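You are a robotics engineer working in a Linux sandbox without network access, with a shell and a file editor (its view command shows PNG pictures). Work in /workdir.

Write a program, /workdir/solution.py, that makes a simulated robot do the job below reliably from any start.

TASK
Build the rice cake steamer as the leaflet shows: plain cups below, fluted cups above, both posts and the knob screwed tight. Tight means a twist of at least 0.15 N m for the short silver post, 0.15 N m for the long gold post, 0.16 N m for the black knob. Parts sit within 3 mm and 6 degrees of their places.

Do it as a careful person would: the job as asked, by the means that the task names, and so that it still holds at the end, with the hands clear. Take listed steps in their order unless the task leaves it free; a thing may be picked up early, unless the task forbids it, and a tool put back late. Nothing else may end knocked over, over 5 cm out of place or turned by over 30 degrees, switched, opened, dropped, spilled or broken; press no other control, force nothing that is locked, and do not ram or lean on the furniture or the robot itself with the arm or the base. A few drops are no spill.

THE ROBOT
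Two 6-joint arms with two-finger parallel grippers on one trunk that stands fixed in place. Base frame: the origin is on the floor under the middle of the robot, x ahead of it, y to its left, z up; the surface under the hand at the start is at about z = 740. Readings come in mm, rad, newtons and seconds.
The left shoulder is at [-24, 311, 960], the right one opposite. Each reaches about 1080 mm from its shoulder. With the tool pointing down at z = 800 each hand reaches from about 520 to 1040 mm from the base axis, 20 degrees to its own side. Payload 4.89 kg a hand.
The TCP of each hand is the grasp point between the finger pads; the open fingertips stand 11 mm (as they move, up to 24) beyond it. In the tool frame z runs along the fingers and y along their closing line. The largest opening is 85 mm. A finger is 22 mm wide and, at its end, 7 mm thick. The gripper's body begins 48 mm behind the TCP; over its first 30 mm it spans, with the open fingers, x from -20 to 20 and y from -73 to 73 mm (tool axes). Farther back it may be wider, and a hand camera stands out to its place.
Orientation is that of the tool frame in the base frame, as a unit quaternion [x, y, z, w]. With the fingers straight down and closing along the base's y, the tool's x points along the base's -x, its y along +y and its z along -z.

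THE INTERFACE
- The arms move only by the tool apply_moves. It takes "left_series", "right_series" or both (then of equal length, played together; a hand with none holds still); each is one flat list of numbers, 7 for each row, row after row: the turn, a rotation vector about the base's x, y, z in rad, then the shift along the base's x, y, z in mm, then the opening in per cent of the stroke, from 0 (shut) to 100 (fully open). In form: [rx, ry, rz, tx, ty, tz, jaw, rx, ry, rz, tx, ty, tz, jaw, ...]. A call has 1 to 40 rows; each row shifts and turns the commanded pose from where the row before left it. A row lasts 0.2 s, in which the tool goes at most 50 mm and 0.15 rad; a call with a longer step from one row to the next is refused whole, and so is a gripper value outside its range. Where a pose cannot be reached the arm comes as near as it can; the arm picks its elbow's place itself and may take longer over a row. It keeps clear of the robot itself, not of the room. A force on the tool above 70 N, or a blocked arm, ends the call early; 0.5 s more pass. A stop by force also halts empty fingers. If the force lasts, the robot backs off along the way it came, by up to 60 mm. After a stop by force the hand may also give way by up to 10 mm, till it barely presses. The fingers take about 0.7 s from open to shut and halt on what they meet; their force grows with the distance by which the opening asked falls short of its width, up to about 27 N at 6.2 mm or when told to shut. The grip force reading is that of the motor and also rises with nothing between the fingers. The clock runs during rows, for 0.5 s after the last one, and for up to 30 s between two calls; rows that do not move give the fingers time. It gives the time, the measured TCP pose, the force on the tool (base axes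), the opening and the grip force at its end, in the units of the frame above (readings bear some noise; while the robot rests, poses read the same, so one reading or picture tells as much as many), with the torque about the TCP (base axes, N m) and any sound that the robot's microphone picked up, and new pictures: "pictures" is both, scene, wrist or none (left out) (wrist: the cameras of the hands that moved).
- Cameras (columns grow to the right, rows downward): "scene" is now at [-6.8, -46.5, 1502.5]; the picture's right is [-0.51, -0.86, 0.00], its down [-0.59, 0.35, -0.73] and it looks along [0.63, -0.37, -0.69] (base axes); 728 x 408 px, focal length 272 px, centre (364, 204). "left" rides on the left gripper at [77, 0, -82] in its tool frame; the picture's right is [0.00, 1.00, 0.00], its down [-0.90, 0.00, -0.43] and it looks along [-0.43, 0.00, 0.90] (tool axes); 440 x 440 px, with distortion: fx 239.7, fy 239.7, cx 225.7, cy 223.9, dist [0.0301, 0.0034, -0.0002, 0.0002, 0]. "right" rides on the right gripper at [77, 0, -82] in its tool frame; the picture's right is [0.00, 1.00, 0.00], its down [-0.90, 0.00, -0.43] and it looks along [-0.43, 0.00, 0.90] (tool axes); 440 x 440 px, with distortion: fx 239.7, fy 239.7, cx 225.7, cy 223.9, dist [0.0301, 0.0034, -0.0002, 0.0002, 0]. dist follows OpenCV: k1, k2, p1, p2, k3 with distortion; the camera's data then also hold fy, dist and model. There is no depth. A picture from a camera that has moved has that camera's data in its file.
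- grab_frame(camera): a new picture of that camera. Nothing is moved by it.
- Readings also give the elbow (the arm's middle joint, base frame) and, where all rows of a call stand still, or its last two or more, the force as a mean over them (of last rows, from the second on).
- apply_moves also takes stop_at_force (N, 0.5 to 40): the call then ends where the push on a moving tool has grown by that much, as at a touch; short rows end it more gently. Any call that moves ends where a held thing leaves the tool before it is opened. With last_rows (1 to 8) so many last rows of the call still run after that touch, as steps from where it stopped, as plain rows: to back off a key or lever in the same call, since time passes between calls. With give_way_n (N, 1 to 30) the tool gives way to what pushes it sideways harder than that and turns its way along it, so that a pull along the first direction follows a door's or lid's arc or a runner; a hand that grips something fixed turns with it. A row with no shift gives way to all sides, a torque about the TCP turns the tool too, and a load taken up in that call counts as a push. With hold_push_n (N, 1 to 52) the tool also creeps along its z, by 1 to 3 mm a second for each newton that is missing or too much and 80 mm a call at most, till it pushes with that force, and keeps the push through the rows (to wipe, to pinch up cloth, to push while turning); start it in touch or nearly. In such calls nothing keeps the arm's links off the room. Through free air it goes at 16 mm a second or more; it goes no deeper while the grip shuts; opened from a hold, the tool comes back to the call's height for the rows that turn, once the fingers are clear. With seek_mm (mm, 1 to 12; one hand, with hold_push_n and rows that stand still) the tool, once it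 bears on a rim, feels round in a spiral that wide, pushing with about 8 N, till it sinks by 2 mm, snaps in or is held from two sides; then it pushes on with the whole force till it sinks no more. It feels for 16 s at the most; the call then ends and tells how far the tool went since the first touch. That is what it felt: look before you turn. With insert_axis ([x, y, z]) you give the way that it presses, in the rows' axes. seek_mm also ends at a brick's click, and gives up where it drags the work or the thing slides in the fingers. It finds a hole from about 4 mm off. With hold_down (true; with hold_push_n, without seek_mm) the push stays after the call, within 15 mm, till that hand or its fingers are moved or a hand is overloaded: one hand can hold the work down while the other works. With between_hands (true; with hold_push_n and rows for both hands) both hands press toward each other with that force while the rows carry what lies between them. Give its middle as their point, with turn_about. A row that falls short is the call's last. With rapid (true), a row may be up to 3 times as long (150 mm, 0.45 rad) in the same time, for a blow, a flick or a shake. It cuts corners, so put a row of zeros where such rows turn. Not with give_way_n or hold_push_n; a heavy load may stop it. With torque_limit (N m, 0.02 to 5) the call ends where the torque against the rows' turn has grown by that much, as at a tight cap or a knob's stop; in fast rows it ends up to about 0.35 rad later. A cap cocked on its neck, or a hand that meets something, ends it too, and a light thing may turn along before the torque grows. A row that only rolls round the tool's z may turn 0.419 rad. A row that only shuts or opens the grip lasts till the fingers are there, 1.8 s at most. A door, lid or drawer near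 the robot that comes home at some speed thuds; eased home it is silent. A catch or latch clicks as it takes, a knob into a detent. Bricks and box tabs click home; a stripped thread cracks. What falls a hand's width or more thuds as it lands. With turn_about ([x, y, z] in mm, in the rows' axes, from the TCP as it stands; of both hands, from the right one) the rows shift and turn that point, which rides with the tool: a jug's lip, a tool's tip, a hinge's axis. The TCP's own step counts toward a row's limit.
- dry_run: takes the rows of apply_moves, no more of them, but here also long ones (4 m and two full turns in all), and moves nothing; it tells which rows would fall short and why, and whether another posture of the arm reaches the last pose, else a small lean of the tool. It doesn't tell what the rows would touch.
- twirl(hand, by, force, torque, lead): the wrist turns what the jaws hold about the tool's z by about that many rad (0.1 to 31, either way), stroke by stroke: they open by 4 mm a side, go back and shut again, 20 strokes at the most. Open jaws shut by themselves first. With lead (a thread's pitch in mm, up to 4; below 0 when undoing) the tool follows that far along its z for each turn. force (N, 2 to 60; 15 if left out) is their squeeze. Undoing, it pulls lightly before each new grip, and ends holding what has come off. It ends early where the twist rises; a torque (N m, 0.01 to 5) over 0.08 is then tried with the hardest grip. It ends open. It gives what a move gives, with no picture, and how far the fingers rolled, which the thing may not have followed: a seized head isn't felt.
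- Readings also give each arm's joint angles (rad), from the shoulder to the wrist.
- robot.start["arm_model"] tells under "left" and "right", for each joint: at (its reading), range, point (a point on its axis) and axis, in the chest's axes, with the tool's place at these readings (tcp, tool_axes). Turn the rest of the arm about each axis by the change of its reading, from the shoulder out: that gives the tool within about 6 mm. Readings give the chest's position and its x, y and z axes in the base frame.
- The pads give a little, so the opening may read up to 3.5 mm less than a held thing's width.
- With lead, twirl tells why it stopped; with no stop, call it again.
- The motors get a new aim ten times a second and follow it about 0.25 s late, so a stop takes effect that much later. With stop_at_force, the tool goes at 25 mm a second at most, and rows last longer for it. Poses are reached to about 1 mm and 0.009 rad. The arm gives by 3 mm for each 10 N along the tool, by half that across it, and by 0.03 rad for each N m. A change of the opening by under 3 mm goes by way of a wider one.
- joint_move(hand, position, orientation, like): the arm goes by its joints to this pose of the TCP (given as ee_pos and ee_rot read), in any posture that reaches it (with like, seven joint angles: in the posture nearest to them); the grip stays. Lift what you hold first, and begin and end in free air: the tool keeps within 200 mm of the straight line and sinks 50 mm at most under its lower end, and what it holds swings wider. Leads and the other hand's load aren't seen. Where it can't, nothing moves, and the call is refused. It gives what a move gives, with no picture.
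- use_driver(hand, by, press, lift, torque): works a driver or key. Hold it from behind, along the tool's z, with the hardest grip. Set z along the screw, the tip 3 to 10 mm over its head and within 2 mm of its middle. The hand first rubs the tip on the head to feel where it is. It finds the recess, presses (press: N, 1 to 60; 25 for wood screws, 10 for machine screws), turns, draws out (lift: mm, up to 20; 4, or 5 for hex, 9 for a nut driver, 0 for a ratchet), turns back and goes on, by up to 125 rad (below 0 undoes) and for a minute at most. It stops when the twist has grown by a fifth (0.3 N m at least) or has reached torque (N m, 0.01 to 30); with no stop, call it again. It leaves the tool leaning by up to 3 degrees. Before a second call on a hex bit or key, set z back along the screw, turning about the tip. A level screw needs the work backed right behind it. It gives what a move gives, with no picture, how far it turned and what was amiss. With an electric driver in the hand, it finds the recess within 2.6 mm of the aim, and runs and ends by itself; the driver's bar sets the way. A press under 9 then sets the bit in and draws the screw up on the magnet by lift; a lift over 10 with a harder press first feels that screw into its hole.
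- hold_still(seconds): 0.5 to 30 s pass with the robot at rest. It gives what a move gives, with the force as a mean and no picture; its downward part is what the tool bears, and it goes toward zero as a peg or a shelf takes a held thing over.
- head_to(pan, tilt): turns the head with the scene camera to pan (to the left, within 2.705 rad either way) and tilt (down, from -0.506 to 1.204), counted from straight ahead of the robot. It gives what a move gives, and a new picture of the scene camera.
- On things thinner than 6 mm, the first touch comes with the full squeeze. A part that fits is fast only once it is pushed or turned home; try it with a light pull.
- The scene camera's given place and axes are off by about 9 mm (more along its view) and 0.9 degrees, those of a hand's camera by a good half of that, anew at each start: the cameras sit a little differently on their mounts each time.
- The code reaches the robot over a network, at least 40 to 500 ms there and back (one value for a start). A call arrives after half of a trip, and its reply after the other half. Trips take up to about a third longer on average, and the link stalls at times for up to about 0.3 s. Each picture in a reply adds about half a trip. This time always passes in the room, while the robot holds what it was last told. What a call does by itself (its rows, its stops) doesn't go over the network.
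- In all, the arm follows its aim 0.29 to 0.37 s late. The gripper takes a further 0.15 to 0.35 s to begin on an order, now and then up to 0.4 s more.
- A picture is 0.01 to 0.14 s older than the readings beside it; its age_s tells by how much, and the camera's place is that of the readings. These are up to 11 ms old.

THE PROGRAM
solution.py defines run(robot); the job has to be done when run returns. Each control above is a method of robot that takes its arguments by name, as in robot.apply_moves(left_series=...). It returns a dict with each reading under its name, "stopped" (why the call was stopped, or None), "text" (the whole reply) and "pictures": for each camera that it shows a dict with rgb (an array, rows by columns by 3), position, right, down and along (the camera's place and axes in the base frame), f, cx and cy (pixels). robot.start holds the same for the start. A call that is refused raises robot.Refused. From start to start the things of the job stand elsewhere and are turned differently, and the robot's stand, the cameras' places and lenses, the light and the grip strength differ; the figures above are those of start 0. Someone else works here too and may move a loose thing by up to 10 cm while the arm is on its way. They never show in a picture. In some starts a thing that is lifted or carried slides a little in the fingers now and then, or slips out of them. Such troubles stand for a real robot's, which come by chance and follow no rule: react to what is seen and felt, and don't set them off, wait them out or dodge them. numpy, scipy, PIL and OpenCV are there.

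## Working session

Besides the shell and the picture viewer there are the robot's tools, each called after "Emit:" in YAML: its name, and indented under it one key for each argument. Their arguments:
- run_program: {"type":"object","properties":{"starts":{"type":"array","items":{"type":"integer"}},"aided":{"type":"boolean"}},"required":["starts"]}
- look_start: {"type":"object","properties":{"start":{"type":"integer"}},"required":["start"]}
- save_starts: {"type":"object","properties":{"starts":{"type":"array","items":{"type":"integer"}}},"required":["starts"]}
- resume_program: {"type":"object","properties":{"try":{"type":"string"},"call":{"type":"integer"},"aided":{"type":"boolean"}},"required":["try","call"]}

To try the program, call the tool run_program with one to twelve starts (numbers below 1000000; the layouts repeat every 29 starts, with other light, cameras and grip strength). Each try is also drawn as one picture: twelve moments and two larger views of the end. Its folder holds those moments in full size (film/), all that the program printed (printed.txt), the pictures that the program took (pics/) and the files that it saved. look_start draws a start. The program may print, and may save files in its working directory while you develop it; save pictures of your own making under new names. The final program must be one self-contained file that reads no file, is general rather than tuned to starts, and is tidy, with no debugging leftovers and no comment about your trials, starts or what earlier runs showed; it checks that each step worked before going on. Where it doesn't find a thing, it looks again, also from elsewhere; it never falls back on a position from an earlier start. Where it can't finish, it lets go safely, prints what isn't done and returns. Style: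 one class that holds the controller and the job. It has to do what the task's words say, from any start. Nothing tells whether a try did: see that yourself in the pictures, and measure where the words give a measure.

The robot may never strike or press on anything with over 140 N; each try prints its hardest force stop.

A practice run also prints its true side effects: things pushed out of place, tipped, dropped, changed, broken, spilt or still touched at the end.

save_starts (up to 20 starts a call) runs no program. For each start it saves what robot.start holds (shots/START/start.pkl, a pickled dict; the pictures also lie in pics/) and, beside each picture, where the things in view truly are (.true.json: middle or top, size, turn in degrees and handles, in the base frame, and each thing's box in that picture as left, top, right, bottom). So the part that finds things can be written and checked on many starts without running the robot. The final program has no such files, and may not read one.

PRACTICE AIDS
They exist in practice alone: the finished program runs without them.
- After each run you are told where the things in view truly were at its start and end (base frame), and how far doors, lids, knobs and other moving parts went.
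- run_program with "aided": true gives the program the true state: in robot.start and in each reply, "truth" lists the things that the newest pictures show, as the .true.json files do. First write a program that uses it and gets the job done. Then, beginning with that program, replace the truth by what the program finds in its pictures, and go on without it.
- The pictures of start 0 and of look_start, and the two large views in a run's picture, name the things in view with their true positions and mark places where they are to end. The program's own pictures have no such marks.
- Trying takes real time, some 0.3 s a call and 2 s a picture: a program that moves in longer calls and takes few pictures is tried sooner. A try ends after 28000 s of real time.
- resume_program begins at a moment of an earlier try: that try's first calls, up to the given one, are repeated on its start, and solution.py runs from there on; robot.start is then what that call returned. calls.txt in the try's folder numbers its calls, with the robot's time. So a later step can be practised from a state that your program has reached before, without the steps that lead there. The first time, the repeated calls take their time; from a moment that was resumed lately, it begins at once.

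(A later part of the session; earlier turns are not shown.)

```bash
cd /workdir && wc -l main.py dev.py exp4.py exp5.py && sed -n 1,420p main.py
```

```text
 1299 main.py
   81 dev.py
   22 exp4.py
   25 exp5.py
 1427 total
"""Builds the rice cake steamer with the right arm and its wrist camera.

Lengths are in mm, angles in rad. Heights of parts count from their own foot, heights in the
stack from the bench top.
"""
from types import SimpleNamespace as Record

import cv2
import numpy as np
from scipy.ndimage import map_coordinates, maximum_filter
from scipy.optimize import least_squares
from scipy.spatial.transform import Rotation

# The robot.
SHOULDER = np.array([60.0, -420.0, 960.0])
LEFT_REST = np.array([450.0, 300.0, 1080.0])
LENS_PLACE = np.array([77.0, 0.0, -81.5])
LENS_AXES = Rotation.from_matrix([[0, -0.903, -0.4297], [1, 0, 0], [0, -0.4297, 0.903]]).as_matrix()
STROKE = 85.0
FULL_STRETCH = 800.0
ROLL_RANGE = 2.85
UP = np.array([0.0, 0.0, 1.0])
STILL = np.zeros(6)

# The part of the bench that is searched, and the spots (reach, bearing in degrees) looked at for it.
FIELD_CENTRE, FIELD_HALF = SHOULDER[:2] + [620, -40], 500
SURVEY = ((420, -40), (450, 0), (700, -35), (720, -8), (700, 20), (930, 10))
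SURE = 0.8    # the likeness above which a part counts as recognised


def kind(colour, radius, face, top, foot=0.0, grasp=0.0, width=0.0, mouth=0.0, thread=0.0, facets=0):
    """A sort of part: the radius and height of its widest face, its full height, the radius of its
    foot, the tool's height and opening when it is held, the height at which its bore begins, the
    length of its thread (one turn a mm) and the number of flats round it."""
    return Record(colour=colour, radius=radius, face=face, top=top, foot=foot, grasp=grasp, width=width,
                  mouth=mouth, thread=thread, facets=facets, wide=radius > 30)


KINDS = {
    'pan': kind('grey', 88, 28.6, 61),
    'cover': kind('grey', 81.2, 2.8, 38, grasp=49, width=24.5, mouth=23),
    'plate': kind('grey', 78.2, 3, 16, grasp=28.7, width=23),
    'plain cup': kind('grey', 22.5, 25, 25, foot=16, grasp=38, width=44),
    'fluted cup': kind('gold', 22.1, 25, 25, foot=16, grasp=38, width=43),
    'knob': kind('dark', 15, 18, 24, foot=8.5, grasp=29, width=31, thread=6, facets=8),
    'gold post': kind('gold', 11, 44, 72, foot=10, grasp=40, width=21.5, thread=4, facets=12),
    'silver post': kind('bright', 11, 34, 63, foot=10, grasp=32, width=21.5, thread=4, facets=12),
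    'spacer': kind('red', 10, 24, 24, foot=10, grasp=30, width=19),
}
LOOSE = [name for name in KINDS if name != 'pan']
BORE, STUD, KNOB_NECK = 3.5, 3.0, 7.0
PITCH = 2 * np.pi / 5
HOLE_CIRCLE, HOLE_RADIUS = 52.0, 19.1
DOTS = np.array([r * np.exp(1j * PITCH * (k + 0.5)) for r in (24, 60, 69) for k in range(5)])
CUP_SINK = 12.5
PLATE_DRAG = 0.115   # tightening the gold post and the knob takes the upper plate along by this angle
TWIST = 0.23         # N m: what is asked, and a margin for the noise of the reading

# The leaflet: each part with the height at which its foot ends up.
STEPS = (('spacer', 8), ('plate', 32), ('silver post', 48), ('plain cup', 22.5), ('plate', 82),
         ('gold post', 98), ('fluted cup', 72.5), ('cover', 120), ('knob', 158))


def ramp(value, low, high):
    return np.clip((value - low) / (high - low), 0, 1)


def wrap(angle, period=2 * np.pi):
    return (angle + period / 2) % period - period / 2


def heading(vector):
    return float(np.arctan2(vector[1], vector[0]))


def along(angle):
    return np.array([np.cos(angle), np.sin(angle)])


def gap(a, b):
    return float(np.linalg.norm(np.subtract(a[:2], b[:2])))


def attitude(yaw, pitch):
    """Tool axes: fingers down, the camera looking towards yaw, the tips swung forward by pitch."""
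    return Rotation.from_euler('ZY', [yaw, np.pi - pitch]).as_matrix()


def stretch(place, yaw, pitch):
    """How far upper arm and forearm must span for this pose of the tool."""
    fingers = attitude(yaw, pitch)[:, 2]
    wrist = place - 242 * fingers - SHOULDER
    swing = heading(wrist) - np.arcsin(min(1.0, 127 / np.hypot(*wrist[:2])))
    across = np.append(along(swing + np.pi / 2), 0)
    link = np.cross(fingers, across)
    return np.linalg.norm(wrist - 127 * across - 100 * link / np.linalg.norm(link))


def within_reach(place, yaw, pitch):
    """The place itself, or the nearest one towards the shoulder that the arm can reach."""
    inward = np.append(along(heading(SHOULDER - place)), 0)
    for _ in range(2):
        place = place + inward * max(0.0, stretch(place, yaw, pitch) - FULL_STRETCH - 4)
    return place


def tip_length(opening):
    return float(np.interp(opening, [30, 45, 85], [24, 22, 11]))


def annulus(inner, outer, step):
    n = int(outer / step) + 1
    r = np.hypot(*np.mgrid[-n:n + 1, -n:n + 1]) * step
    weights = ramp(r, outer + step / 2, outer - step / 2)
    return weights * ramp(r, inner - step / 2, inner + step / 2) if inner > 0 else weights


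def local_mean(image, seen, weights, least=0.55):
    """The weighted mean of an image round each cell, over those cells that were seen."""
    weights = (weights / weights.sum()).astype(np.float32)
    total, cover = (cv2.filter2D(layer, -1, weights, borderType=cv2.BORDER_CONSTANT) for layer in (image, seen))
    return total / np.maximum(cover, least)


def circle(radius, height, count=72):
    return np.c_[radius * along(np.arange(count) * 2 * np.pi / count).T, np.full(count, height)]


def level_grid(centre, height, half, step):
    ticks = np.arange(-half, half + step / 2, step)
    x, y = np.meshgrid(centre[0] + ticks, centre[1] + ticks)
    return np.stack([x, y, np.full_like(x, height)], -1)


def lying_pose(shape):
    """For a part on its side: the slope of its axis, and how far along the axis and how high
    above the bench it is gripped."""
    if shape.radius < 20:
        return 0.0, max(14.0, shape.face / 2), shape.radius
    slope = np.arctan2(shape.radius - shape.foot, shape.face)
    return slope, shape.face, shape.radius * np.cos(slope)


def lying_outline(shape, direction, step):
    """The outline from above of a part on its side, as a picture centred on where it is gripped."""
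    slope, middle, _ = lying_pose(shape)
    axes = Rotation.from_euler('ZY', [direction, np.pi / 2 - slope]).as_matrix()
    pieces = [(circle(shape.foot, 0), circle(shape.radius, shape.face)),
              (circle(STUD, shape.face), circle(STUD, shape.top))]
    if shape is KINDS['knob']:
        pieces = [(circle(shape.foot, 0), circle(shape.foot, KNOB_NECK)),
                  (circle(shape.radius, KNOB_NECK), circle(shape.radius, shape.top))]
    n = int((max(shape.top - middle, 30) + 10) / step)
    outline = np.zeros((2 * n + 1, 2 * n + 1), np.uint8)
    for piece in pieces:
        corners = ((np.vstack(piece) - middle * UP) @ axes.T)[:, :2] / step + n
        cv2.fillConvexPoly(outline, cv2.convexHull(np.round(16 * corners).astype(np.int32)), 1, shift=4)
    return outline


def between_pads(shape, direction, yaw, ahead):
    """What upright fingers meet of a lying part, some way ahead of its middle: where, and how wide."""
    outline = lying_outline(shape, direction - yaw, 1.0)
    n = len(outline) // 2
    across = np.flatnonzero(outline[:, n + ahead - 11:n + ahead + 12].any(1)) - n
    return ahead * along(yaw) + across.mean() * along(yaw + np.pi / 2), len(across) - 1


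def resting_ways(name, step):
    """How a small part may come to rest when it is dropped: the way, the height of its outline
    from above, and that outline for each direction of its top."""
    def disc(radius):
        return {0.0: np.pad(annulus(0, radius, step) > 0.5, int(8 / step)).astype(np.uint8)}

    shape = KINDS[name]
    directions = np.radians(np.arange(0, 360, 6 * step))
    yield 'lying', lying_pose(shape)[2], {angle: lying_outline(shape, angle, step) for angle in directions}
    if name == 'knob':
        yield 'upturned', shape.face, disc(shape.radius + 1)
    if 'cup' in name:
        yield 'upturned', shape.top, disc(shape.foot + 2)    # its wall mirrors the bench
        yield 'heaped', shape.top + 6, disc(shape.radius)
        yield 'heaped', shape.top + 20, disc(shape.radius)


class SteamerBuilder:
    """The controller of the arm and the job that it does.

    A step that goes wrong but can be tried again raises RuntimeError; a part that is not to be
    had raises LookupError.
    """

    def __init__(self, robot):
        self.robot = robot
        self.state = robot.start
        self.opening = STROKE
        self.aim = self.tcp               # where the tool is commanded to be
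        self.doubt = np.ones(3)           # the variance of that, in units of the arm's own scatter
        self.mount = np.zeros(6)          # how the camera is off its drawing: shift and turn
        self.green = [-0.4, -0.2, 4.3]    # the bench's colour as this camera shows it
        self.table = 740.0
        self.bench = None                 # for a grid of spots, the distances to its edge and to foreign things
        self.parts = []                   # the loose parts that stand on the bench
        self.misses = []                  # the parts that were tried for in vain
        self.held = None
        self.lost = None                  # the kind of the part that has just been dropped
        self.picky = True                 # whether a part that sits oddly in the fingers is taken anew
        self.axis = None                  # where the pan's rod stands
        self.facing = 0.0
        self.rod_top = KINDS['pan'].top
        self.disc = kind('grey', KINDS['pan'].radius, KINDS['pan'].face, 0)
        self.last_look = None             # the stack as it was before the present part was fetched
        self.tiers = []                   # the heights of the plates on the rod
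        self.holes = 0.0                  # the direction of the top plate's first hole
        self.filled = set()
        self.redone = set()

    # ------------------------------------------------------------------ motion

    @property
    def tcp(self):
        return np.array(self.state['right_ee_pos'], float)

    @property
    def axes(self):
        return Rotation.from_quat(self.state['right_ee_rot']).as_matrix()

    @property
    def angles(self):
        """Yaw, unwrapped by the joints, and pitch of the tool."""
        axes, joints = self.axes, self.state['right_joint angles']
        rough = joints[0] - joints[6]
        yaw = rough + wrap(heading(axes[:, 1]) - np.pi / 2 - rough)
        return yaw, float(np.arctan2(axes[:2, 2] @ along(yaw), -axes[2, 2]))

    def follow(self, rows, options):
        """Keeps track of the commanded place, which stops and pushes change by unknown amounts."""
        way, stopped = np.sum(rows, 0)[3:], self.state['stopped']
        self.aim = self.aim + way
        error = self.tcp - self.aim
        if 'hold_push_n' in options:
            error[2] -= 0.3 * self.state['right_wrist_force'][2]
        if stopped and 'stop_at_force' in options and 'line' in stopped:
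            unit = way / np.linalg.norm(way)
            self.aim, self.doubt = self.aim + unit * (unit @ error), np.maximum(self.doubt, np.abs(unit))
        elif not stopped and 'hold_push_n' in options and 'seek_mm' not in options:
            self.aim[2], self.doubt[2] = self.aim[2] + error[2], 1.0
        elif stopped or 'seek_mm' in options or np.linalg.norm(error) > 7:
            self.aim, self.doubt = self.aim + error, np.ones(3)
        elif way.any():
            self.doubt = self.doubt / (1 + self.doubt)
            self.aim = self.aim + self.doubt * error

    def play(self, rows, **options):
        """Runs rows of turn and shift with the present opening; returns why they stopped, if so."""
        jaw = 100 * self.opening / STROKE
        for first in range(0, len(rows), 40):
            batch = rows[first:first + 40]
            self.state = self.robot.apply_moves(right_series=[float(v) for row in batch for v in (*row, jaw)], **options)
            self.follow(batch, options)
            if self.held and self.opening == 0 and self.state['right_width'] < self.held.width - 8:
                self.lost, self.held = self.held.name, None
                raise RuntimeError(f'the {self.lost} slipped out of the fingers')
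            if self.state['stopped']:
                break
        return self.state['stopped']

    def leg(self, start, end, across):
        """Poses (x, y, z, yaw, pitch) from one to the other, eased in and out and kept within reach.

        A leg across the bench stays low and rises only where things stand in the way.
        """
        poses = np.linspace(start, end, 50)
        if across:
            floor = self.safe_height(poses)
            floor = np.minimum(np.maximum.accumulate(floor), np.maximum.accumulate(floor[::-1])[::-1])
            dip = np.minimum(0, floor - np.linspace(floor[0], floor[-1], len(floor)))
            poses[1:-1, 2] = np.maximum(floor, poses[:, 2] + dip)[1:-1]
        for pose in poses[1:]:
            pose[:3] = within_reach(pose[:3], *pose[3:])
        steps = np.diff(poses, axis=0, prepend=poses[:1])
        rows = np.maximum(np.linalg.norm(steps[:, :3], axis=1) / 30, np.linalg.norm(steps[:, 3:], axis=1) / 0.085).cumsum()
        marks = rows[-1] * (1 - np.cos(np.linspace(0, np.pi, max(3, int(rows[-1]) + 2))[1:])) / 2
        return list(np.transpose([np.interp(marks, rows, column) for column in poses.T]))

    def move(self, *goals, across=None):
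        """Goes through poses given as (place, yaw, pitch); across is the index of a leg across the bench."""
        poses = [np.append(self.aim, self.angles)]
        for index, (place, yaw, pitch) in enumerate(goals):
            poses += self.leg(poses[-1], np.append(within_reach(place, yaw, pitch), [yaw, pitch]), index == across)
        frames = Rotation.from_matrix([self.axes] + [attitude(*pose[3:]) for pose in poses[1:]])
        rows = np.c_[(frames[1:] * frames[:-1].inv()).as_rotvec(), np.diff(poses, axis=0)[:, :3]]
        if self.play([*rows, STILL]):
            raise RuntimeError(f'a move was stopped ({self.state["stopped"]})')
        if np.linalg.norm(self.tcp - poses[-1][:3]) > 10:
            raise RuntimeError('a move fell short')

    def shift(self, offset, step=25.0, **options):
        """Moves in a straight line without turning, by at most step a row."""
        count = max(1, int(np.ceil(np.linalg.norm(offset) / step)))
        return self.play([[0, 0, 0, *np.divide(offset, count)]] * count + [STILL], **options)

    def roll(self, angle, step, rise=0.0, **options):
        """Turns about the vertical, by at most step a row."""
        count = max(1, int(np.ceil(abs(angle) / step)))
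        return self.play([[0, 0, angle / count, 0, 0, rise / count]] * count, **options)

    def grip(self, opening):
        self.opening = opening
        self.play([STILL])
        return self.state['right_width']

    def safe_height(self, spots):
        """The heights of the tool at which it and its load clear everything round these spots."""
        spots, tallest = np.array(spots)[:, :2], KINDS['gold post'].top
        hang, span, lowest, things = 26.0, 100.0, tallest, []
        if self.held:
            hang, lowest = max(hang, np.linalg.norm(self.held.foot)), KINDS['plain cup'].top
            span = max(KINDS[self.held.name].radius + 25, 45 + 100 * abs(np.sin(self.held.lean)))
            things = [(np.linalg.norm(spots - p.xy, axis=1) - KINDS[p.name].radius, KINDS[p.name].top) for p in self.parts]
            things.append((self.from_foreign(spots), tallest))
        if self.axis is not None:
            things.append((np.linalg.norm(spots - self.axis, axis=1) - KINDS['pan'].radius, self.rod_top))
        tops = [np.full(len(spots), lowest)] + [top - 1.2 * np.maximum(0, distance - span) for distance, top in things]
        return self.table + np.max(tops, 0) + hang + 15

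    def travel(self, place, yaw, pitch):
        """Goes to a pose: up, across the bench and down."""
        first, last = self.safe_height([self.aim, place])
        up = [(np.append(self.aim[:2], first), *self.angles)] if self.aim[2] < first - 3 else []
        over = [(np.append(place[:2], last), yaw, pitch)] if place[2] < last - 3 else []
        self.move(*up, *over, (place, yaw, pitch), across=len(up))

    # ------------------------------------------------------------------ the camera

    def picture(self):
        """A picture from the wrist, with its colours sorted relative to the green of the bench."""
        shot = self.robot.grab_frame(camera='right')['pictures']['right']
        view = Record(rgb=shot['rgb'].astype(np.float32), tcp=self.tcp, axes=self.axes,
                      focal=np.array([shot['f'], shot['fy']]), centre=np.array([shot['cx'], shot['cy']]),
                      dist=np.array(shot['dist']), opening=self.state['right_width'])
        red, light, blue = np.moveaxis(np.log(cv2.GaussianBlur(view.rgb, (0, 0), 0.7) + 6), -1, 0)
        red, blue = red - light, blue - light
        green = (red + blue < -0.25) & (red < -0.05) & (blue > -0.6) & (light > np.log(35))
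        if green.sum() > 8000:
            self.green = [np.median(channel[green]) for channel in (red, blue, light)]
        red, blue, light = (a - b for a, b in zip((red, blue, light), self.green))
        colours = {'red': ramp(red + blue, 0.6, 1.0), 'gold': ramp(-blue, 0.2, 0.5) * ramp(red, 0.15, 0.35)}
        grey = ramp(red + blue, 0.1, 0.25) * (1 - colours['red']) * ramp(-blue, 0.3, 0.1)
        view.colours = dict(colours, grey=grey, bright=grey * ramp(light, -0.1, 0.2),
                            dark=grey * ramp(light, 0.15, -0.1),
                            bench=ramp(red + blue, 0.25, 0.1) * ramp(red, 0.3, 0.15))
        return view

    def camera(self, view, mount=None):
        mount = self.mount if mount is None else mount
        return (view.tcp + view.axes @ (LENS_PLACE + mount[:3]),
                view.axes @ LENS_AXES @ Rotation.from_rotvec(mount[3:]).as_matrix())

    def project(self, view, points, mount=None):
        place, axes = self.camera(view, mount)
        seen = (points - place) @ axes
        x, y = np.moveaxis(np.clip(seen[..., :2] / np.maximum(seen[..., 2:], 1), -2, 2), -1, 0)
        k1, k2, p1, p2, k3 = view.dist
        r = x * x + y * y
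        scale = 1 + r * (k1 + r * (k2 + r * k3))
        return np.stack([x * scale + 2 * p1 * x * y + p2 * (r + 2 * x * x),
                         y * scale + 2 * p2 * x * y + p1 * (r + 2 * y * y)], -1) * view.focal + view.centre

    def blank(self, mask, view, points):
        cv2.fillConvexPoly(mask, cv2.convexHull(np.round(self.project(view, points)).astype(np.int32)), 0)

    def unhidden(self, view):
        """Which pixels the gripper leaves free."""
        mask = np.ones(view.rgb.shape[:2], np.float32)
        half, tip = view.opening / 2, tip_length(view.opening)
        pad = [(12, half - 0.5, tip + 1), (12, half + 10, tip + 1), (12, half - 0.5, tip - 40), (15, half + 20, tip - 36)]
        link = [(14, half, tip - 40), (20, half + 30, tip - 38), (22, 5, -70), (22, 76, -70)]
        body = [(40, 0, -60), (40, 45, -60), (40, 0, -70)]
        for piece in (pad, link, body):
            for side in (-1, 1):
                corners = np.array([(front * x, side * y, z) for x, y, z in piece for front in (-1, 1)])
                self.blank(mask, view, view.tcp + corners @ view.axes.T)
        return mask

    def beside_load(self, view):
        """Which pixels neither the gripper nor its load hides."""
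        mask = self.unhidden(view)
        if self.held:
            shape = KINDS[self.held.name]
            outline = np.vstack([circle(shape.radius + 3, -z) for z in (0, shape.face)]) + self.held.foot
            self.blank(mask, view, view.tcp + outline @ view.axes.T)
        return mask

    def beside_stack(self, view):
        """Which pixels neither the gripper nor the steamer hides."""
        mask = self.unhidden(view)
        if self.axis is not None:
            rings = [circle(KINDS['pan'].radius + 1, KINDS['pan'].face), circle(8, self.rod_top + 3),
                     circle(self.disc.radius + 1, self.disc.face + 14)]
            self.blank(mask, view, np.vstack(rings) + np.append(self.axis, self.table))
        return mask

    @staticmethod
    def sample(image, pixels):
        return cv2.remap(image, pixels.astype(np.float32), None, cv2.INTER_LINEAR)

    def look_at(self, xy, distance, yaw, pitch):
        """Takes a picture of a spot on the bench, leaning the hand out as far as the reach needs."""
        sight = LENS_PLACE + distance * np.array([-0.146, 0, 0.989])
        while True:
            place = np.append(xy, self.table) - attitude(yaw, pitch) @ sight
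            if stretch(place, yaw, pitch) < FULL_STRETCH - 10 or pitch > 0.9:
                break
            pitch += 0.05
        self.travel(place, yaw, pitch)
        return self.picture()

    # ------------------------------------------------------------------ recognising parts
```

```bash
cd /workdir && sed -n 420,900p main.py
```

```text
    def on_bench(self, points):
        """How far points lie inside the bench's outline."""
        if self.bench is None:
            return np.full(points.shape[:-1], np.inf)
        return self.sample(self.bench.inside, (points[..., :2] - FIELD_CENTRE + FIELD_HALF) / 4)

    def from_foreign(self, points):
        """How far points lie from the things on the bench that are not part of the steamer."""
        cells = (points[..., 1::-1] - FIELD_CENTRE[::-1] + FIELD_HALF) / 4
        return map_coordinates(self.bench.room, np.moveaxis(cells, -1, 0), order=1, mode='nearest')

    def top_view(self, views, masks, colour, height, centre, half, step):
        """Merges views on a level grid: where they show this colour, and where nothing in the way."""
        grid = level_grid(centre, self.table + height, half, step)
        alike, clear, weight = (np.zeros(grid.shape[:2], np.float32) for _ in range(3))
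        for view, mask in zip(views, masks):
            lens, pixels = self.camera(view)[0], self.project(view, grid)
            behind = lens + (grid - lens) * (1 + height / (lens[2] - self.table - height))
            free = self.sample(mask, pixels) * (self.on_bench(behind) > 4)
            share = free * (300 / np.linalg.norm(grid - lens, axis=-1)) ** 4
            same, bench = (self.sample(view.colours[name], pixels) for name in (colour, 'bench'))
            alike += share * same
            clear = np.maximum(clear, free * np.maximum(bench, 0.4 * (1 - same)))
            weight += share
        return Record(xy=grid[..., :2], alike=alike / (weight + 1e-6), clear=clear.astype(np.float32),
                      seen=(weight > 1e-4).astype(np.float32), possible=self.on_bench(grid) > 8)

    def likeness(self, views, masks, shape, centre, half, step, lift=0):
        """For each spot of a grid, how well a part of this shape standing there fits the views."""
        top = self.top_view(views, masks, shape.colour, shape.face + lift, centre, half, step)

        def mean(image, inner, outer):
            return local_mean(image, top.seen, annulus(inner, outer, step), 0.4 if shape.wide else 0.55)

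        inner = shape.radius - 8 if shape.wide else 5 * (shape is KINDS['gold post'])
        solid = 0.8 if shape is KINDS['gold post'] else 1.0    # its stud hides some of its face
        halo = shape.radius + (4 if shape.colour == 'red' else 2)
        score = ramp(mean(top.alike, inner, shape.radius - 1.5), 0, solid) * mean(top.clear, halo, halo + 6)
        if shape is KINDS['plate']:
            score *= ramp(mean(top.clear, 42, 62), 0.15, 0.35)
        elif shape is KINDS['cover'] or shape is KINDS['pan']:
            score *= ramp(mean(top.clear, 42, 62), 0.3, 0.1)
        return top.xy, score * top.possible

    def detect(self, views, centre, half, names, step=2.0):
        """The parts that stand in a square of the bench, best first."""
        masks = [self.beside_stack(view) for view in views]
        found = []
        for name in names:
            grid, score = self.likeness(views, masks, KINDS[name], centre, half, step)
            for i, j in np.argwhere((score == maximum_filter(score, 9)) & (score > (0.55 if KINDS[name].wide else 0.68))):
                found.append(Record(name=name, xy=grid[i, j], score=score[i, j]))
        kept = []
        if self.axis is not None:
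            found = [part for part in found if gap(part.xy, self.axis) > KINDS['pan'].radius]
        for part in sorted(found, key=lambda p: -p.score - 0.3 * KINDS[p.name].wide):
            if all(gap(part.xy, other.xy) > KINDS[part.name].radius + KINDS[other.name].radius - 6 for other in kept):
                kept.append(part)
        return kept

    def fallen_likeness(self, views, name, centre, half, step):
        """For each way and direction in which a dropped part may rest, a grid and how well it fits there."""
        shape, masks = KINDS[name], [self.beside_stack(view) for view in views]
        if shape.wide:
            for lift in (0, 10, 20, 30):
                yield 'heaped', 0.0, *self.likeness(views, masks, shape, centre, half, step, lift)
            return
        for way, height, outlines in resting_ways(name, step):
            top = self.top_view(views, masks, shape.colour, height, centre, half, step)
            coloured = top.possible * ramp(local_mean(top.alike, top.seen, annulus(0, 7, step)), 0.2, 0.5)
            for direction, outline in outlines.items():
                inside, outside = (step * cv2.distanceTransform(image, cv2.DIST_L2, 5) for image in (outline, 1 - outline))
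                yield way, direction, top.xy, (
                    coloured * local_mean(top.seen - top.clear, top.seen, (inside > 0) & (inside < 6), 0.8)
                    * local_mean(top.clear, top.seen, (outside > 1) & (outside < 6), 0.8))

    def detect_fallen(self, views, name, centre, half, step):
        """The best match for a dropped part of this kind, among the things that are not accounted for."""
        best, unknown = Record(score=0.0), None
        for way, direction, grid, score in self.fallen_likeness(views, name, centre, half, step):
            if unknown is None:
                unknown = self.from_foreign(grid) > 5
                for other in self.parts:
                    if other.score > SURE and not self.missed(other):
                        unknown &= np.linalg.norm(grid - other.xy, axis=-1) > (15 if KINDS[name].wide else KINDS[other.name].radius)
            score = score * unknown
            if score.max() > best.score:
                best = Record(score=score.max(), way=way, direction=direction, xy=grid.reshape(-1, 2)[score.argmax()])
        return best

    def fit_rings(self, view, mask, rings, origin, axes=np.eye(3), channel=0, **ranges):
        """Fits rings about an origin to the edges in one colour channel of a picture.

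        A ring is (radius, height, side), side being 1 if it is lighter inside, -1 if darker and 0 if
        either; of a ring below the origin only the near side counts. The keywords x, y, z, tilt_x,
        tilt_y and grow (of the radii) name what is free, and how far. Gives the pose found, and as
        support the share of the visible outline that lies on an edge.
        """
        local = np.vstack([circle(radius, height) for radius, height, _ in rings])
        radial = np.vstack([circle(1, 0) for _ in rings])
        sides = np.repeat([ring[2] for ring in rings], len(local) // len(rings))[:, None]
        limits = np.array(list(ranges.values()), float)
        sight = self.camera(view)[0] - origin
        visible = (local[:, 2] >= 0) | (radial @ axes.T @ sight > 0.2 * np.linalg.norm(sight))

        def pose(values):
            free = dict(zip(ranges, values))
            x, y, z, tilt_x, tilt_y, grow = (free.get(key, 0.0) for key in ('x', 'y', 'z', 'tilt_x', 'tilt_y', 'grow'))
            return Record(origin=origin + axes @ [x, y, z], grow=grow, tilt=np.hypot(tilt_x, tilt_y), support=0.0,
                          axes=axes @ Rotation.from_rotvec([tilt_x, tilt_y, 0]).as_matrix())

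        def outline(values, offset=0.0):
            now = pose(values)
            return self.project(view, now.origin + (local + now.grow * radial + offset) @ now.axes.T)

        def misfit(values):
            return np.sum((outline(values) - pixels) * normal, 1)

        values = np.zeros(len(ranges))
        for search in (True, False, False):
            pixels = outline(values)
            normal = (outline(values, 0.1 * np.cross(UP, radial)) - pixels)[:, ::-1] * [1, -1]
            normal *= np.sign(np.sum((outline(values, 0.1 * radial) - pixels) * normal, 1))[:, None]
            normal /= np.linalg.norm(normal, axis=1)[:, None] + 1e-12
            slopes = np.array([misfit(values + step) for step in np.diag(limits)])
            span = np.ceil(1 + np.abs(slopes).sum(0).max()) if search else 1.5
            line = pixels[:, None] + np.arange(-span - 0.5, span + 0.6, 0.25)[:, None] * normal[:, None]
            level = map_coordinates(view.rgb[..., channel], [line[..., 1], line[..., 0]], order=3, mode='nearest')
            free = (self.sample(mask, line) > 0.99) & visible[:, None]
            falls = (level[:, :-4] - level[:, 4:]) * (free[:, :-4] & free[:, 4:]) / (level.mean(1)[:, None] + 20)
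            falls = np.where(sides == 0, np.abs(falls), falls * sides)
            if search:
                most = 20 if len(ranges) < 4 else 5
                ticks = [np.linspace(-1, 1, 2 * int(min(np.abs(slope).max() / 0.7, most)) + 3) for slope in slopes]
                trials = np.stack(np.meshgrid(*ticks), -1).reshape(-1, len(values))
                columns = np.clip(np.round((trials @ slopes + span) * 4).astype(int), 0, falls.shape[1] - 1)
                values = limits * trials[np.tanh(falls / 0.12)[np.arange(len(local)), columns].sum(1).argmax()]
                continue
            peak = falls.argmax(1)
            good = free.all(1) & (falls.max(1) > 0.035) & (peak > 0) & (peak < falls.shape[1] - 1)
            if good.sum() < 8:
                return pose(values)
            result = least_squares(lambda v: (misfit(v) - (peak / 4 - span))[good], values,
                                   loss='cauchy', f_scale=0.5, x_scale=limits)
            values = result.x
        found = pose(values)
        found.support = np.sum(np.abs(result.fun) < 1.0) / max(free.all(1).sum(), 12)
        return found

    def measure(self, view, name, xy):
        """The exact place of a part that stands near xy, or None if its outline is not there."""
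        shape, mask = KINDS[name], self.unhidden(view)
        if name == 'knob':
            grid, score = self.likeness([view], [mask], shape, xy, 30, 0.5)
            score[np.linalg.norm(grid - xy, axis=-1) > 6] = 0
            return grid[score > score.max() - 0.02].mean(0) if score.max() > 0.7 else None
        rings = [(shape.radius, shape.face, 1)]
        if name in ('spacer', 'plate', 'cover'):
            rings.append((BORE, shape.top, -1))
        found = self.fit_rings(view, mask, rings, np.append(xy, self.table), x=4, y=4, grow=0.5)
        return found.origin[:2] if found.support > 0.45 and abs(found.grow) < 1.5 else None

    def find_bore(self, view, shape, origin):
        """Where the dark bore of a wide part shows, if the part rests roughly at origin."""
        grid = level_grid(origin, origin[2] + shape.top, 30, 0.5)
        light = self.sample(view.rgb.mean(2), self.project(view, grid)) + 10
        inside, around = (local_mean(light, np.ones_like(light), annulus(*radii, 0.5)) for radii in ((0, BORE), (5, 9)))
        near = np.linalg.norm(grid[..., :2] - origin[:2], axis=-1) < 20
        return grid[near][(inside / around)[near].argmin(), :2]

    def plate_turn(self, view, xy):
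        """The direction of a hole of a plate that lies on the bench."""
        pixels = self.project(view, circle(HOLE_CIRCLE, 3, 180) + np.append(xy, self.table))[None]
        free, bench = self.sample(self.unhidden(view), pixels)[0], self.sample(view.colours['bench'], pixels)[0]
        waves = along(np.arange(180) * np.pi / 18)
        weights = np.linalg.lstsq(np.c_[waves.T, np.ones(180)] * free[:, None], bench * free, rcond=None)[0]
        return heading(weights) / 5

    # ------------------------------------------------------------------ calibration

    def plate_dots(self, view, xy):
        """The small holes of a plate near xy: their indices in DOTS, and their places as x + iy."""
        grid = level_grid(xy, self.table + 3, 110, 0.4)
        pixels = self.project(view, grid)
        free = self.sample(cv2.erode(self.unhidden(view), np.ones((9, 9)), borderValue=0), pixels)
        light = np.log(self.sample(view.rgb.mean(2), pixels) + 10)
        depth = cv2.morphologyEx(light, cv2.MORPH_BLACKHAT, cv2.getStructuringElement(cv2.MORPH_ELLIPSE, (21, 21)))
        count, labels, stats, _ = cv2.connectedComponentsWithStats((depth > 0.35).astype(np.uint8))
        spots = []
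        for i in range(1, count):
            if 40 < stats[i, 4] < 220 and stats[i, 2:4].max() < 20 and free[labels == i].min() > 0.9:
                patch = cv2.dilate((labels == i).astype(np.uint8), np.ones((3, 3))) > 0
                spots.append(np.average(grid[patch][:, :2], 0, 1 - np.exp(-depth[patch])) @ [1, 1j])
        spots, best, most = np.array(spots), None, 7
        for first in spots:
            for second in spots:
                scale = (second - first) / (DOTS[6] - DOTS[5])
                model = first + scale * (DOTS - DOTS[5])
                if 0.88 < abs(scale) < 1.12 and abs(model.mean() - xy @ [1, 1j]) < 40:
                    distance = np.abs(model[:, None] - spots)
                    met = distance.min(1) < 2.5
                    if met.sum() > most:
                        most = met.sum()
                        best = Record(index=np.flatnonzero(met), spots=spots[distance.argmin(1)[met]],
                                      centre=model.mean(), turn=np.angle(scale))
        return best

    def calibrate(self, xy):
        """Finds how the camera sits on the hand, from the small holes of a plate seen from all round."""
        radial = heading(xy - SHOULDER[:2])
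        sightings = []
        for turn, pitch, distance in ((0, 0, 240), (1.3, 0, 230), (0, 0.5, 250), (-1.3, 0, 230), (-0.3, 0, 185)):
            view = self.look_at(xy, distance, radial + turn, pitch)
            dots = self.plate_dots(view, xy)
            if dots:
                sightings.append((view, dots))
        if len(sightings) < 4:
            return False
        first = sightings[0][1]
        pairs = []
        for view, dots in sightings:
            steps = int(np.round((dots.turn - first.turn) / PITCH))
            spots = np.c_[dots.spots.real, dots.spots.imag, np.full(len(dots.spots), self.table + 3)]
            pairs.append((view, DOTS[dots.index] * np.exp(1j * PITCH * steps), self.project(view, spots)))

        def misfit(values):
            errors = [[(values[2] - self.table) * 2]]
            for view, model, pixels in pairs:
                turned = model * np.exp(1j * values[3])
                points = values[:3] + np.c_[turned.real, turned.imag, np.full(len(model), 3)]
                errors.append((self.project(view, points, values[4:]) - pixels).ravel())
            return np.concatenate(errors)

        result = least_squares(misfit, [first.centre.real, first.centre.imag, self.table, first.turn, *self.mount],
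                               loss='soft_l1', f_scale=0.3, x_scale='jac')
        if np.std(result.fun) > 0.45:
            return False
        self.table, self.mount = result.x[2], result.x[4:]
        return True

    # ------------------------------------------------------------------ the map of the bench

    def survey(self, twist):
        """Pictures of the whole field from above; twist swings all the viewpoints round the shoulder."""
        self.opening = STROKE
        spots = [(reach, np.radians(degrees) + twist) for reach, degrees in SURVEY]
        return [self.look_at(SHOULDER[:2] + reach * along(angle), 400, angle + 2 * twist, -0.15) for reach, angle in spots]

    def chart(self, views):
        """Finds the bench's outline, the parts on it and the foreign things."""
        grid = level_grid(FIELD_CENTRE, self.table, FIELD_HALF, 4)
        shown = [self.sample(view.colours['bench'] * self.unhidden(view), self.project(view, grid)) for view in views]
        green = (np.max(shown, 0) > 0.4).astype(np.uint8)
        _, labels, stats, _ = cv2.connectedComponentsWithStats(cv2.morphologyEx(green, cv2.MORPH_OPEN, np.ones((5, 5))))
        rows, columns = np.nonzero((labels > 0) & (stats[labels, 4] >= stats[1:, 4].max(initial=0) / 20))
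        outline = np.zeros_like(green)
        if len(rows):
            cv2.fillConvexPoly(outline, cv2.convexHull(np.c_[columns, rows].astype(np.int32)), 1)
        self.bench = Record(inside=4 * cv2.distanceTransform(outline, cv2.DIST_L2, 5), spots=grid[..., :2].reshape(-1, 2))
        self.parts = self.detect(views, FIELD_CENTRE, FIELD_HALF, KINDS)
        free = cv2.morphologyEx(green, cv2.MORPH_CLOSE, np.ones((5, 5))) | (self.bench.inside < 14)
        for part in self.parts:
            free[np.linalg.norm(grid[..., :2] - part.xy, axis=-1) < KINDS[part.name].radius + 20] = 1
        self.bench.room = 4 * cv2.distanceTransform(free, cv2.DIST_L2, 5)

    def take_note(self, view, xy):
        """Brings the map up to date with the parts that a picture shows round a spot."""
        lens = self.camera(view)[0]
        for new in self.detect([view], xy, 200, LOOSE):
            if gap(new.xy, lens) > 0.5 * (lens[2] - self.table):
                new.score = min(new.score, SURE - 0.01)    # seen at a slant, one thing looks like another
            old = next((p for p in self.parts if p.name == new.name and gap(p.xy, new.xy) < KINDS[p.name].radius), None)
            if old and new.score > min(old.score, SURE - 0.02):
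                old.xy, old.score = new.xy, max(old.score, new.score)
            elif not old and (new.score > SURE - 0.02 or gap(new.xy, xy) < 15):
                self.parts.append(new)

    def look_round(self, xy):
        self.opening = STROKE
        self.take_note(self.look_at(xy, 360, heading(xy - SHOULDER[:2]), -0.1), xy)

    def missed(self, part):
        return sum(miss.name == part.name and gap(miss.xy, part.xy) < 15 for miss in self.misses)

    def forget_misses(self, xy):
        self.misses = [miss for miss in self.misses if gap(miss.xy, xy) > 25]

    def prepare(self):
        """Parks the left arm, calibrates the camera and finds the pan and the parts."""
        way = LEFT_REST - self.state['left_ee_pos']
        count = int(np.linalg.norm(way) / 35) + 1
        self.state = self.robot.apply_moves(left_series=[0, 0, 0, *map(float, way / count), 100] * count)
        calibrated = False
        for twist in (0.0, 0.12, -0.12):
            views = self.survey(twist)
            if not calibrated:
                plates = self.detect(views, FIELD_CENTRE, FIELD_HALF, ['plate'], 4.0)[:2]
                calibrated = any(self.calibrate(p.xy) for p in sorted(plates, key=lambda p: gap(p.xy, SHOULDER)))
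            self.chart(views)
            pans = [part for part in self.parts if part.name == 'pan']
            if calibrated and pans:
                self.axis, self.facing = pans[0].xy, heading(pans[0].xy)
                self.parts = [part for part in self.parts if part.name != 'pan']
                return
        raise LookupError('the pan and a plate were not both found')

    # ------------------------------------------------------------------ picking up and putting down

    def clearance(self, part, place, axes, opening):
        """The least distance between the hand, here and on its way down, and all things but this part."""
        half, tip = opening / 2, tip_length(opening)
        points = [(x, side * y, z) for side in (-1, 1) for depth, y, z in (
            (11, half, tip), (11, half + 8, tip), (12, half + 14, tip - 22), (18, half + 28, tip - 44),
            (20, (half + 100) / 2, -50), (20, 73, -78), (38, 20, -88), (42, 30, -140), (42, 30, -200))
            for x in (-depth, 0, depth)]
        points += [(x, y, z) for x, z in ((65, -80), (99, -80), (99, -120), (-56, -78), (-56, -128)) for y in (-25, 0, 25)]
        points = place + np.array(points) @ axes.T
        pillars = [(self.axis, KINDS['pan'].radius, KINDS['pan'].face), (self.axis, 12, self.rod_top),
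                   (self.axis, self.disc.radius, self.disc.face + 18)]
        for other in self.parts:
            if other is not part:
                shape = KINDS[other.name]
                pillars += [(other.xy, shape.radius, shape.face + 6), (other.xy, min(13, shape.radius), shape.top)]
                if other.name == 'cover':
                    pillars.append((other.xy, 50, 18))
        things = [(np.linalg.norm(points[:, :2] - xy, axis=1) - radius, top) for xy, radius, top in pillars]
        if part is None:
            things.append((self.from_foreign(points) - 4, 35))
        return min(np.maximum(distance, points[:, 2] - self.table - top).min() for distance, top in things)

    def grasp_place(self, name, xy, yaw, pitch):
        """Where the tool stands to hold a part; a leaning hand takes it with the corner of its pads."""
        shape, axes = KINDS[name], attitude(yaw, pitch)
        tip = tip_length(shape.width)
        corner = 11 * np.clip(pitch / 0.78, -1, 1)
        contact = np.append(xy, self.table + shape.grasp - tip + (11 - abs(corner)) * abs(np.sin(pitch)))
        return contact - axes @ [corner, 0, tip]

    @staticmethod
    def leaning_yaw(xy, pitch):
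        """The yaw at which a hand with this pitch has its wrist towards the shoulder."""
        return heading(xy - SHOULDER[:2]) + (0.25 - np.pi if pitch < -0.1 else 0.0)

    def plan_grasp(self, part):
        """Yaw and pitch for a grasp: upright if it can be reached, and clear of the neighbours."""
        upright = [(self.facing + turn, 0.0) for turn in np.arange(-1.6, 1.61, 0.1)]
        leaning = [(self.leaning_yaw(part.xy, -lean) + turn, -lean)
                   for lean in np.arange(0.2, 0.95, 0.05) for turn in (0, 0.2, 0.4)]
        best, merit = None, -np.inf
        for yaw, pitch in upright + leaning:
            place = self.grasp_place(part.name, part.xy, yaw, pitch)
            if stretch(place + 20 * UP, yaw, pitch) < FULL_STRETCH - 3:
                room = self.clearance(part, place, attitude(yaw, pitch), KINDS[part.name].width + 16)
                value = min(room, 14) + min(room - 3, 0) * 10 - (30 - 10 * pitch if pitch else 3 * abs(yaw - self.facing))
                if value > merit:
                    best, merit = (yaw, pitch), value
        return best

    def pick(self, part):
        """One attempt to take a part from where the map has it; tells whether it is in the hand."""
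        shape, plan = KINDS[part.name], self.plan_grasp(part)
        if plan is None:
            return False
        yaw, pitch = plan
        back = attitude(yaw, pitch / 2)[:, 2] / attitude(yaw, pitch / 2)[2, 2]
        self.opening = STROKE if shape.wide else shape.width + 16
        self.travel(self.grasp_place(part.name, part.xy, yaw, pitch) + back * (118 - shape.grasp), yaw, pitch)
        view = self.picture()
        self.take_note(view, part.xy)
        xy = self.measure(view, part.name, part.xy)
        if xy is None:
            return False
        turn = self.plate_turn(view, xy) if part.name == 'plate' else 0.0
        place = self.grasp_place(part.name, xy, yaw, pitch)
        self.opening = shape.width + 16
        self.move((place + back * (shape.top - shape.grasp + 30), yaw, pitch))
        touched = self.shift(place - self.aim, 4, stop_at_force=5)
        again = None if touched else self.measure(self.picture(), part.name, xy)
        if again is None or gap(again, xy) > 2.5 or abs(self.grip(0) - shape.width) > 3:
            self.grip(shape.width + 16)
            self.shift(back * 40, 10)
            return False
        foot = self.axes.T @ (np.append(xy, self.table) - self.tcp) * [1, 0, 1]
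        self.take_hold(part.name, foot, self.angles[1], turn - self.angles[0])
        self.parts = [other for other in self.parts if other is not part]
        self.shift(back * 12, 6)
        return True

    def close_at(self, place, width):
        """Lowers the open fingers to a place, or until they touch, and shuts them on a thing of about this width."""
        if self.shift(place - self.aim, 3, stop_at_force=4):
            self.shift(UP * (tip_length(width) - tip_length(self.opening) + 1))
        return self.grip(0)

    def take_hold(self, name, foot, lean, turn=0.0):
        """Notes a load: its foot in tool axes, the pitch at which it is upright, and its turn from the yaw."""
        self.held = Record(name=name, foot=foot, lean=lean, turn=turn,
                           width=min(self.state['right_width'], KINDS[name].width))

    def check_hold(self, view, seated=False):
        """Makes sure that the load has not slid or tipped in the fingers."""
        name, shape = self.held.name, KINDS[self.held.name]
        if name == 'knob' or not self.picky:
            return
        rings = [(shape.radius - 0.3 * (not shape.wide), 0, 0)]
        if shape.wide:
            rings.append((BORE, shape.top - shape.face, -1))
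        elif not seated:
            rings.append((shape.foot, -shape.face, 0))
        axes = view.axes * [1, -1, -1]
        origin = self.foot() + axes[:, 2] * shape.face
        channel = 1 if seated else 2 * (shape.colour in ('gold', 'red'))
        found = self.fit_rings(view, self.unhidden(view), rings, origin, axes, channel, x=2, z=4, tilt_x=0.13, tilt_y=0.13)
        slid = not seated and np.linalg.norm(found.origin - origin) > 4.5
        if slid or found.support < 0.4 or found.tilt > np.radians(4 if 'cup' in name else 5):
            raise RuntimeError(f'the {name} has shifted in the fingers')

    def let_go(self, rise):
        least, self.held = KINDS[self.held.name].width, None
        self.grip(min(max(self.state['right_width'], least) + 9, STROKE))
        self.shift(UP * rise, 15)

    def set_aside(self):
        """Stands the held part on a free spot in front of the pan, where an upright hand can take it."""
        name, pitch, spots = self.held.name, self.held.lean, self.bench.spots
        shape = KINDS[name]
        room = np.minimum(self.bench.room, self.bench.inside).ravel()
        room = np.minimum(room, np.linalg.norm(spots - self.axis, axis=1) - KINDS['pan'].radius - 15)
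        for other in self.parts:
            room = np.minimum(room, np.linalg.norm(spots - other.xy, axis=1) - KINDS[other.name].radius)
        merit = np.interp(room - shape.radius, [-100, 0, 35], [-600, 0, 35])
        merit -= 0.04 * np.linalg.norm(spots - self.tcp[:2], axis=1)
        for miss in self.misses[-3:]:    # something that was not recognised may lie there
            merit -= np.maximum(0, shape.radius + 50 - np.linalg.norm(spots - miss.xy, axis=1))
        reach = np.linalg.norm(spots - SHOULDER[:2], axis=1)
        merit[(reach > 870) | (reach < 500) | (np.linalg.norm(spots, axis=1) > np.linalg.norm(self.axis) - 20)] = -np.inf
        options = []
        for index in np.argsort(-merit)[:1200:15]:
            yaw = self.leaning_yaw(spots[index], pitch)
            place = np.append(spots[index], self.table) - attitude(yaw, pitch) @ self.held.foot
            room = self.clearance(None, place, attitude(yaw, pitch), self.state['right_width'] + 9)
            options.append((merit[index] + 3 * min(room, 10), spots[index], place, yaw))
        _, xy, place, yaw = max(options, key=lambda option: option[0])
        self.travel(place + UP * 16, yaw, pitch)
        self.shift(UP * (place[2] - 24 - self.aim[2]), 1.8, stop_at_force=2.5)
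        self.let_go(shape.top + 10)
        self.parts.append(Record(name=name, xy=xy, score=1.0))
        self.forget_misses(xy)

    def plan_rescue(self, name, found, failed):
        """How to grip a dropped part so that setting it down brings it nearer to standing.

        Where the hand cannot lean as far as a turn needs, the part is only moved to a better place.
        The yaws at which a grip has failed are shunned.
        """
        shape = KINDS[name]
        slope, middle, height = lying_pose(shape)
        forward, backward = 0.61, 0.61 + slope - np.pi / 2
        directions = found.direction + np.radians(np.arange(0, 360, 180 if shape.wide else 15))
        depth, grasps = 0.0, [(direction, 0.0, 0.0, 0) for direction in directions]
        if found.way == 'lying':
            depth = min(10.0, height - 7.5)
            grasps += [(direction, 0.0, 0.0, ahead) for direction in directions for ahead in (-6, 6)]
            grasps += [(found.direction + np.pi, forward, backward, 0), (found.direction, backward, forward, 0)]
        elif found.way == 'upturned':
            height = shape.top - shape.face + 3
            grasps += [(direction, forward, backward, 0) for direction in directions]
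        else:
            height = shape.grasp - tip_length(shape.width) if shape.wide else shape.top + 2
        neutral, plans = heading(found.xy - SHOULDER[:2]) - 0.2, []
        for direction, pitch, lean, ahead in grasps:
            yaw = neutral + wrap(direction - neutral)
            offset, width = 0.0, shape.width
            if found.way == 'lying' and not pitch:
                offset, width = between_pads(shape, found.direction, yaw, ahead)
            contact, axes = np.append(found.xy + offset, self.table + height), attitude(yaw, pitch)
            place = contact - axes[:, 2] * (tip_length(width) - depth)
            place[2] += max(0.0, 1.5 + 11 * abs(np.sin(pitch)) + depth * np.cos(pitch) - height)
            wrist = place - 242 * axes[:, 2]
            if abs(yaw - neutral) > 2.8 or stretch(place + 60 * UP, yaw, pitch) > FULL_STRETCH or pitch and gap(wrist, SHOULDER) < 310:
```

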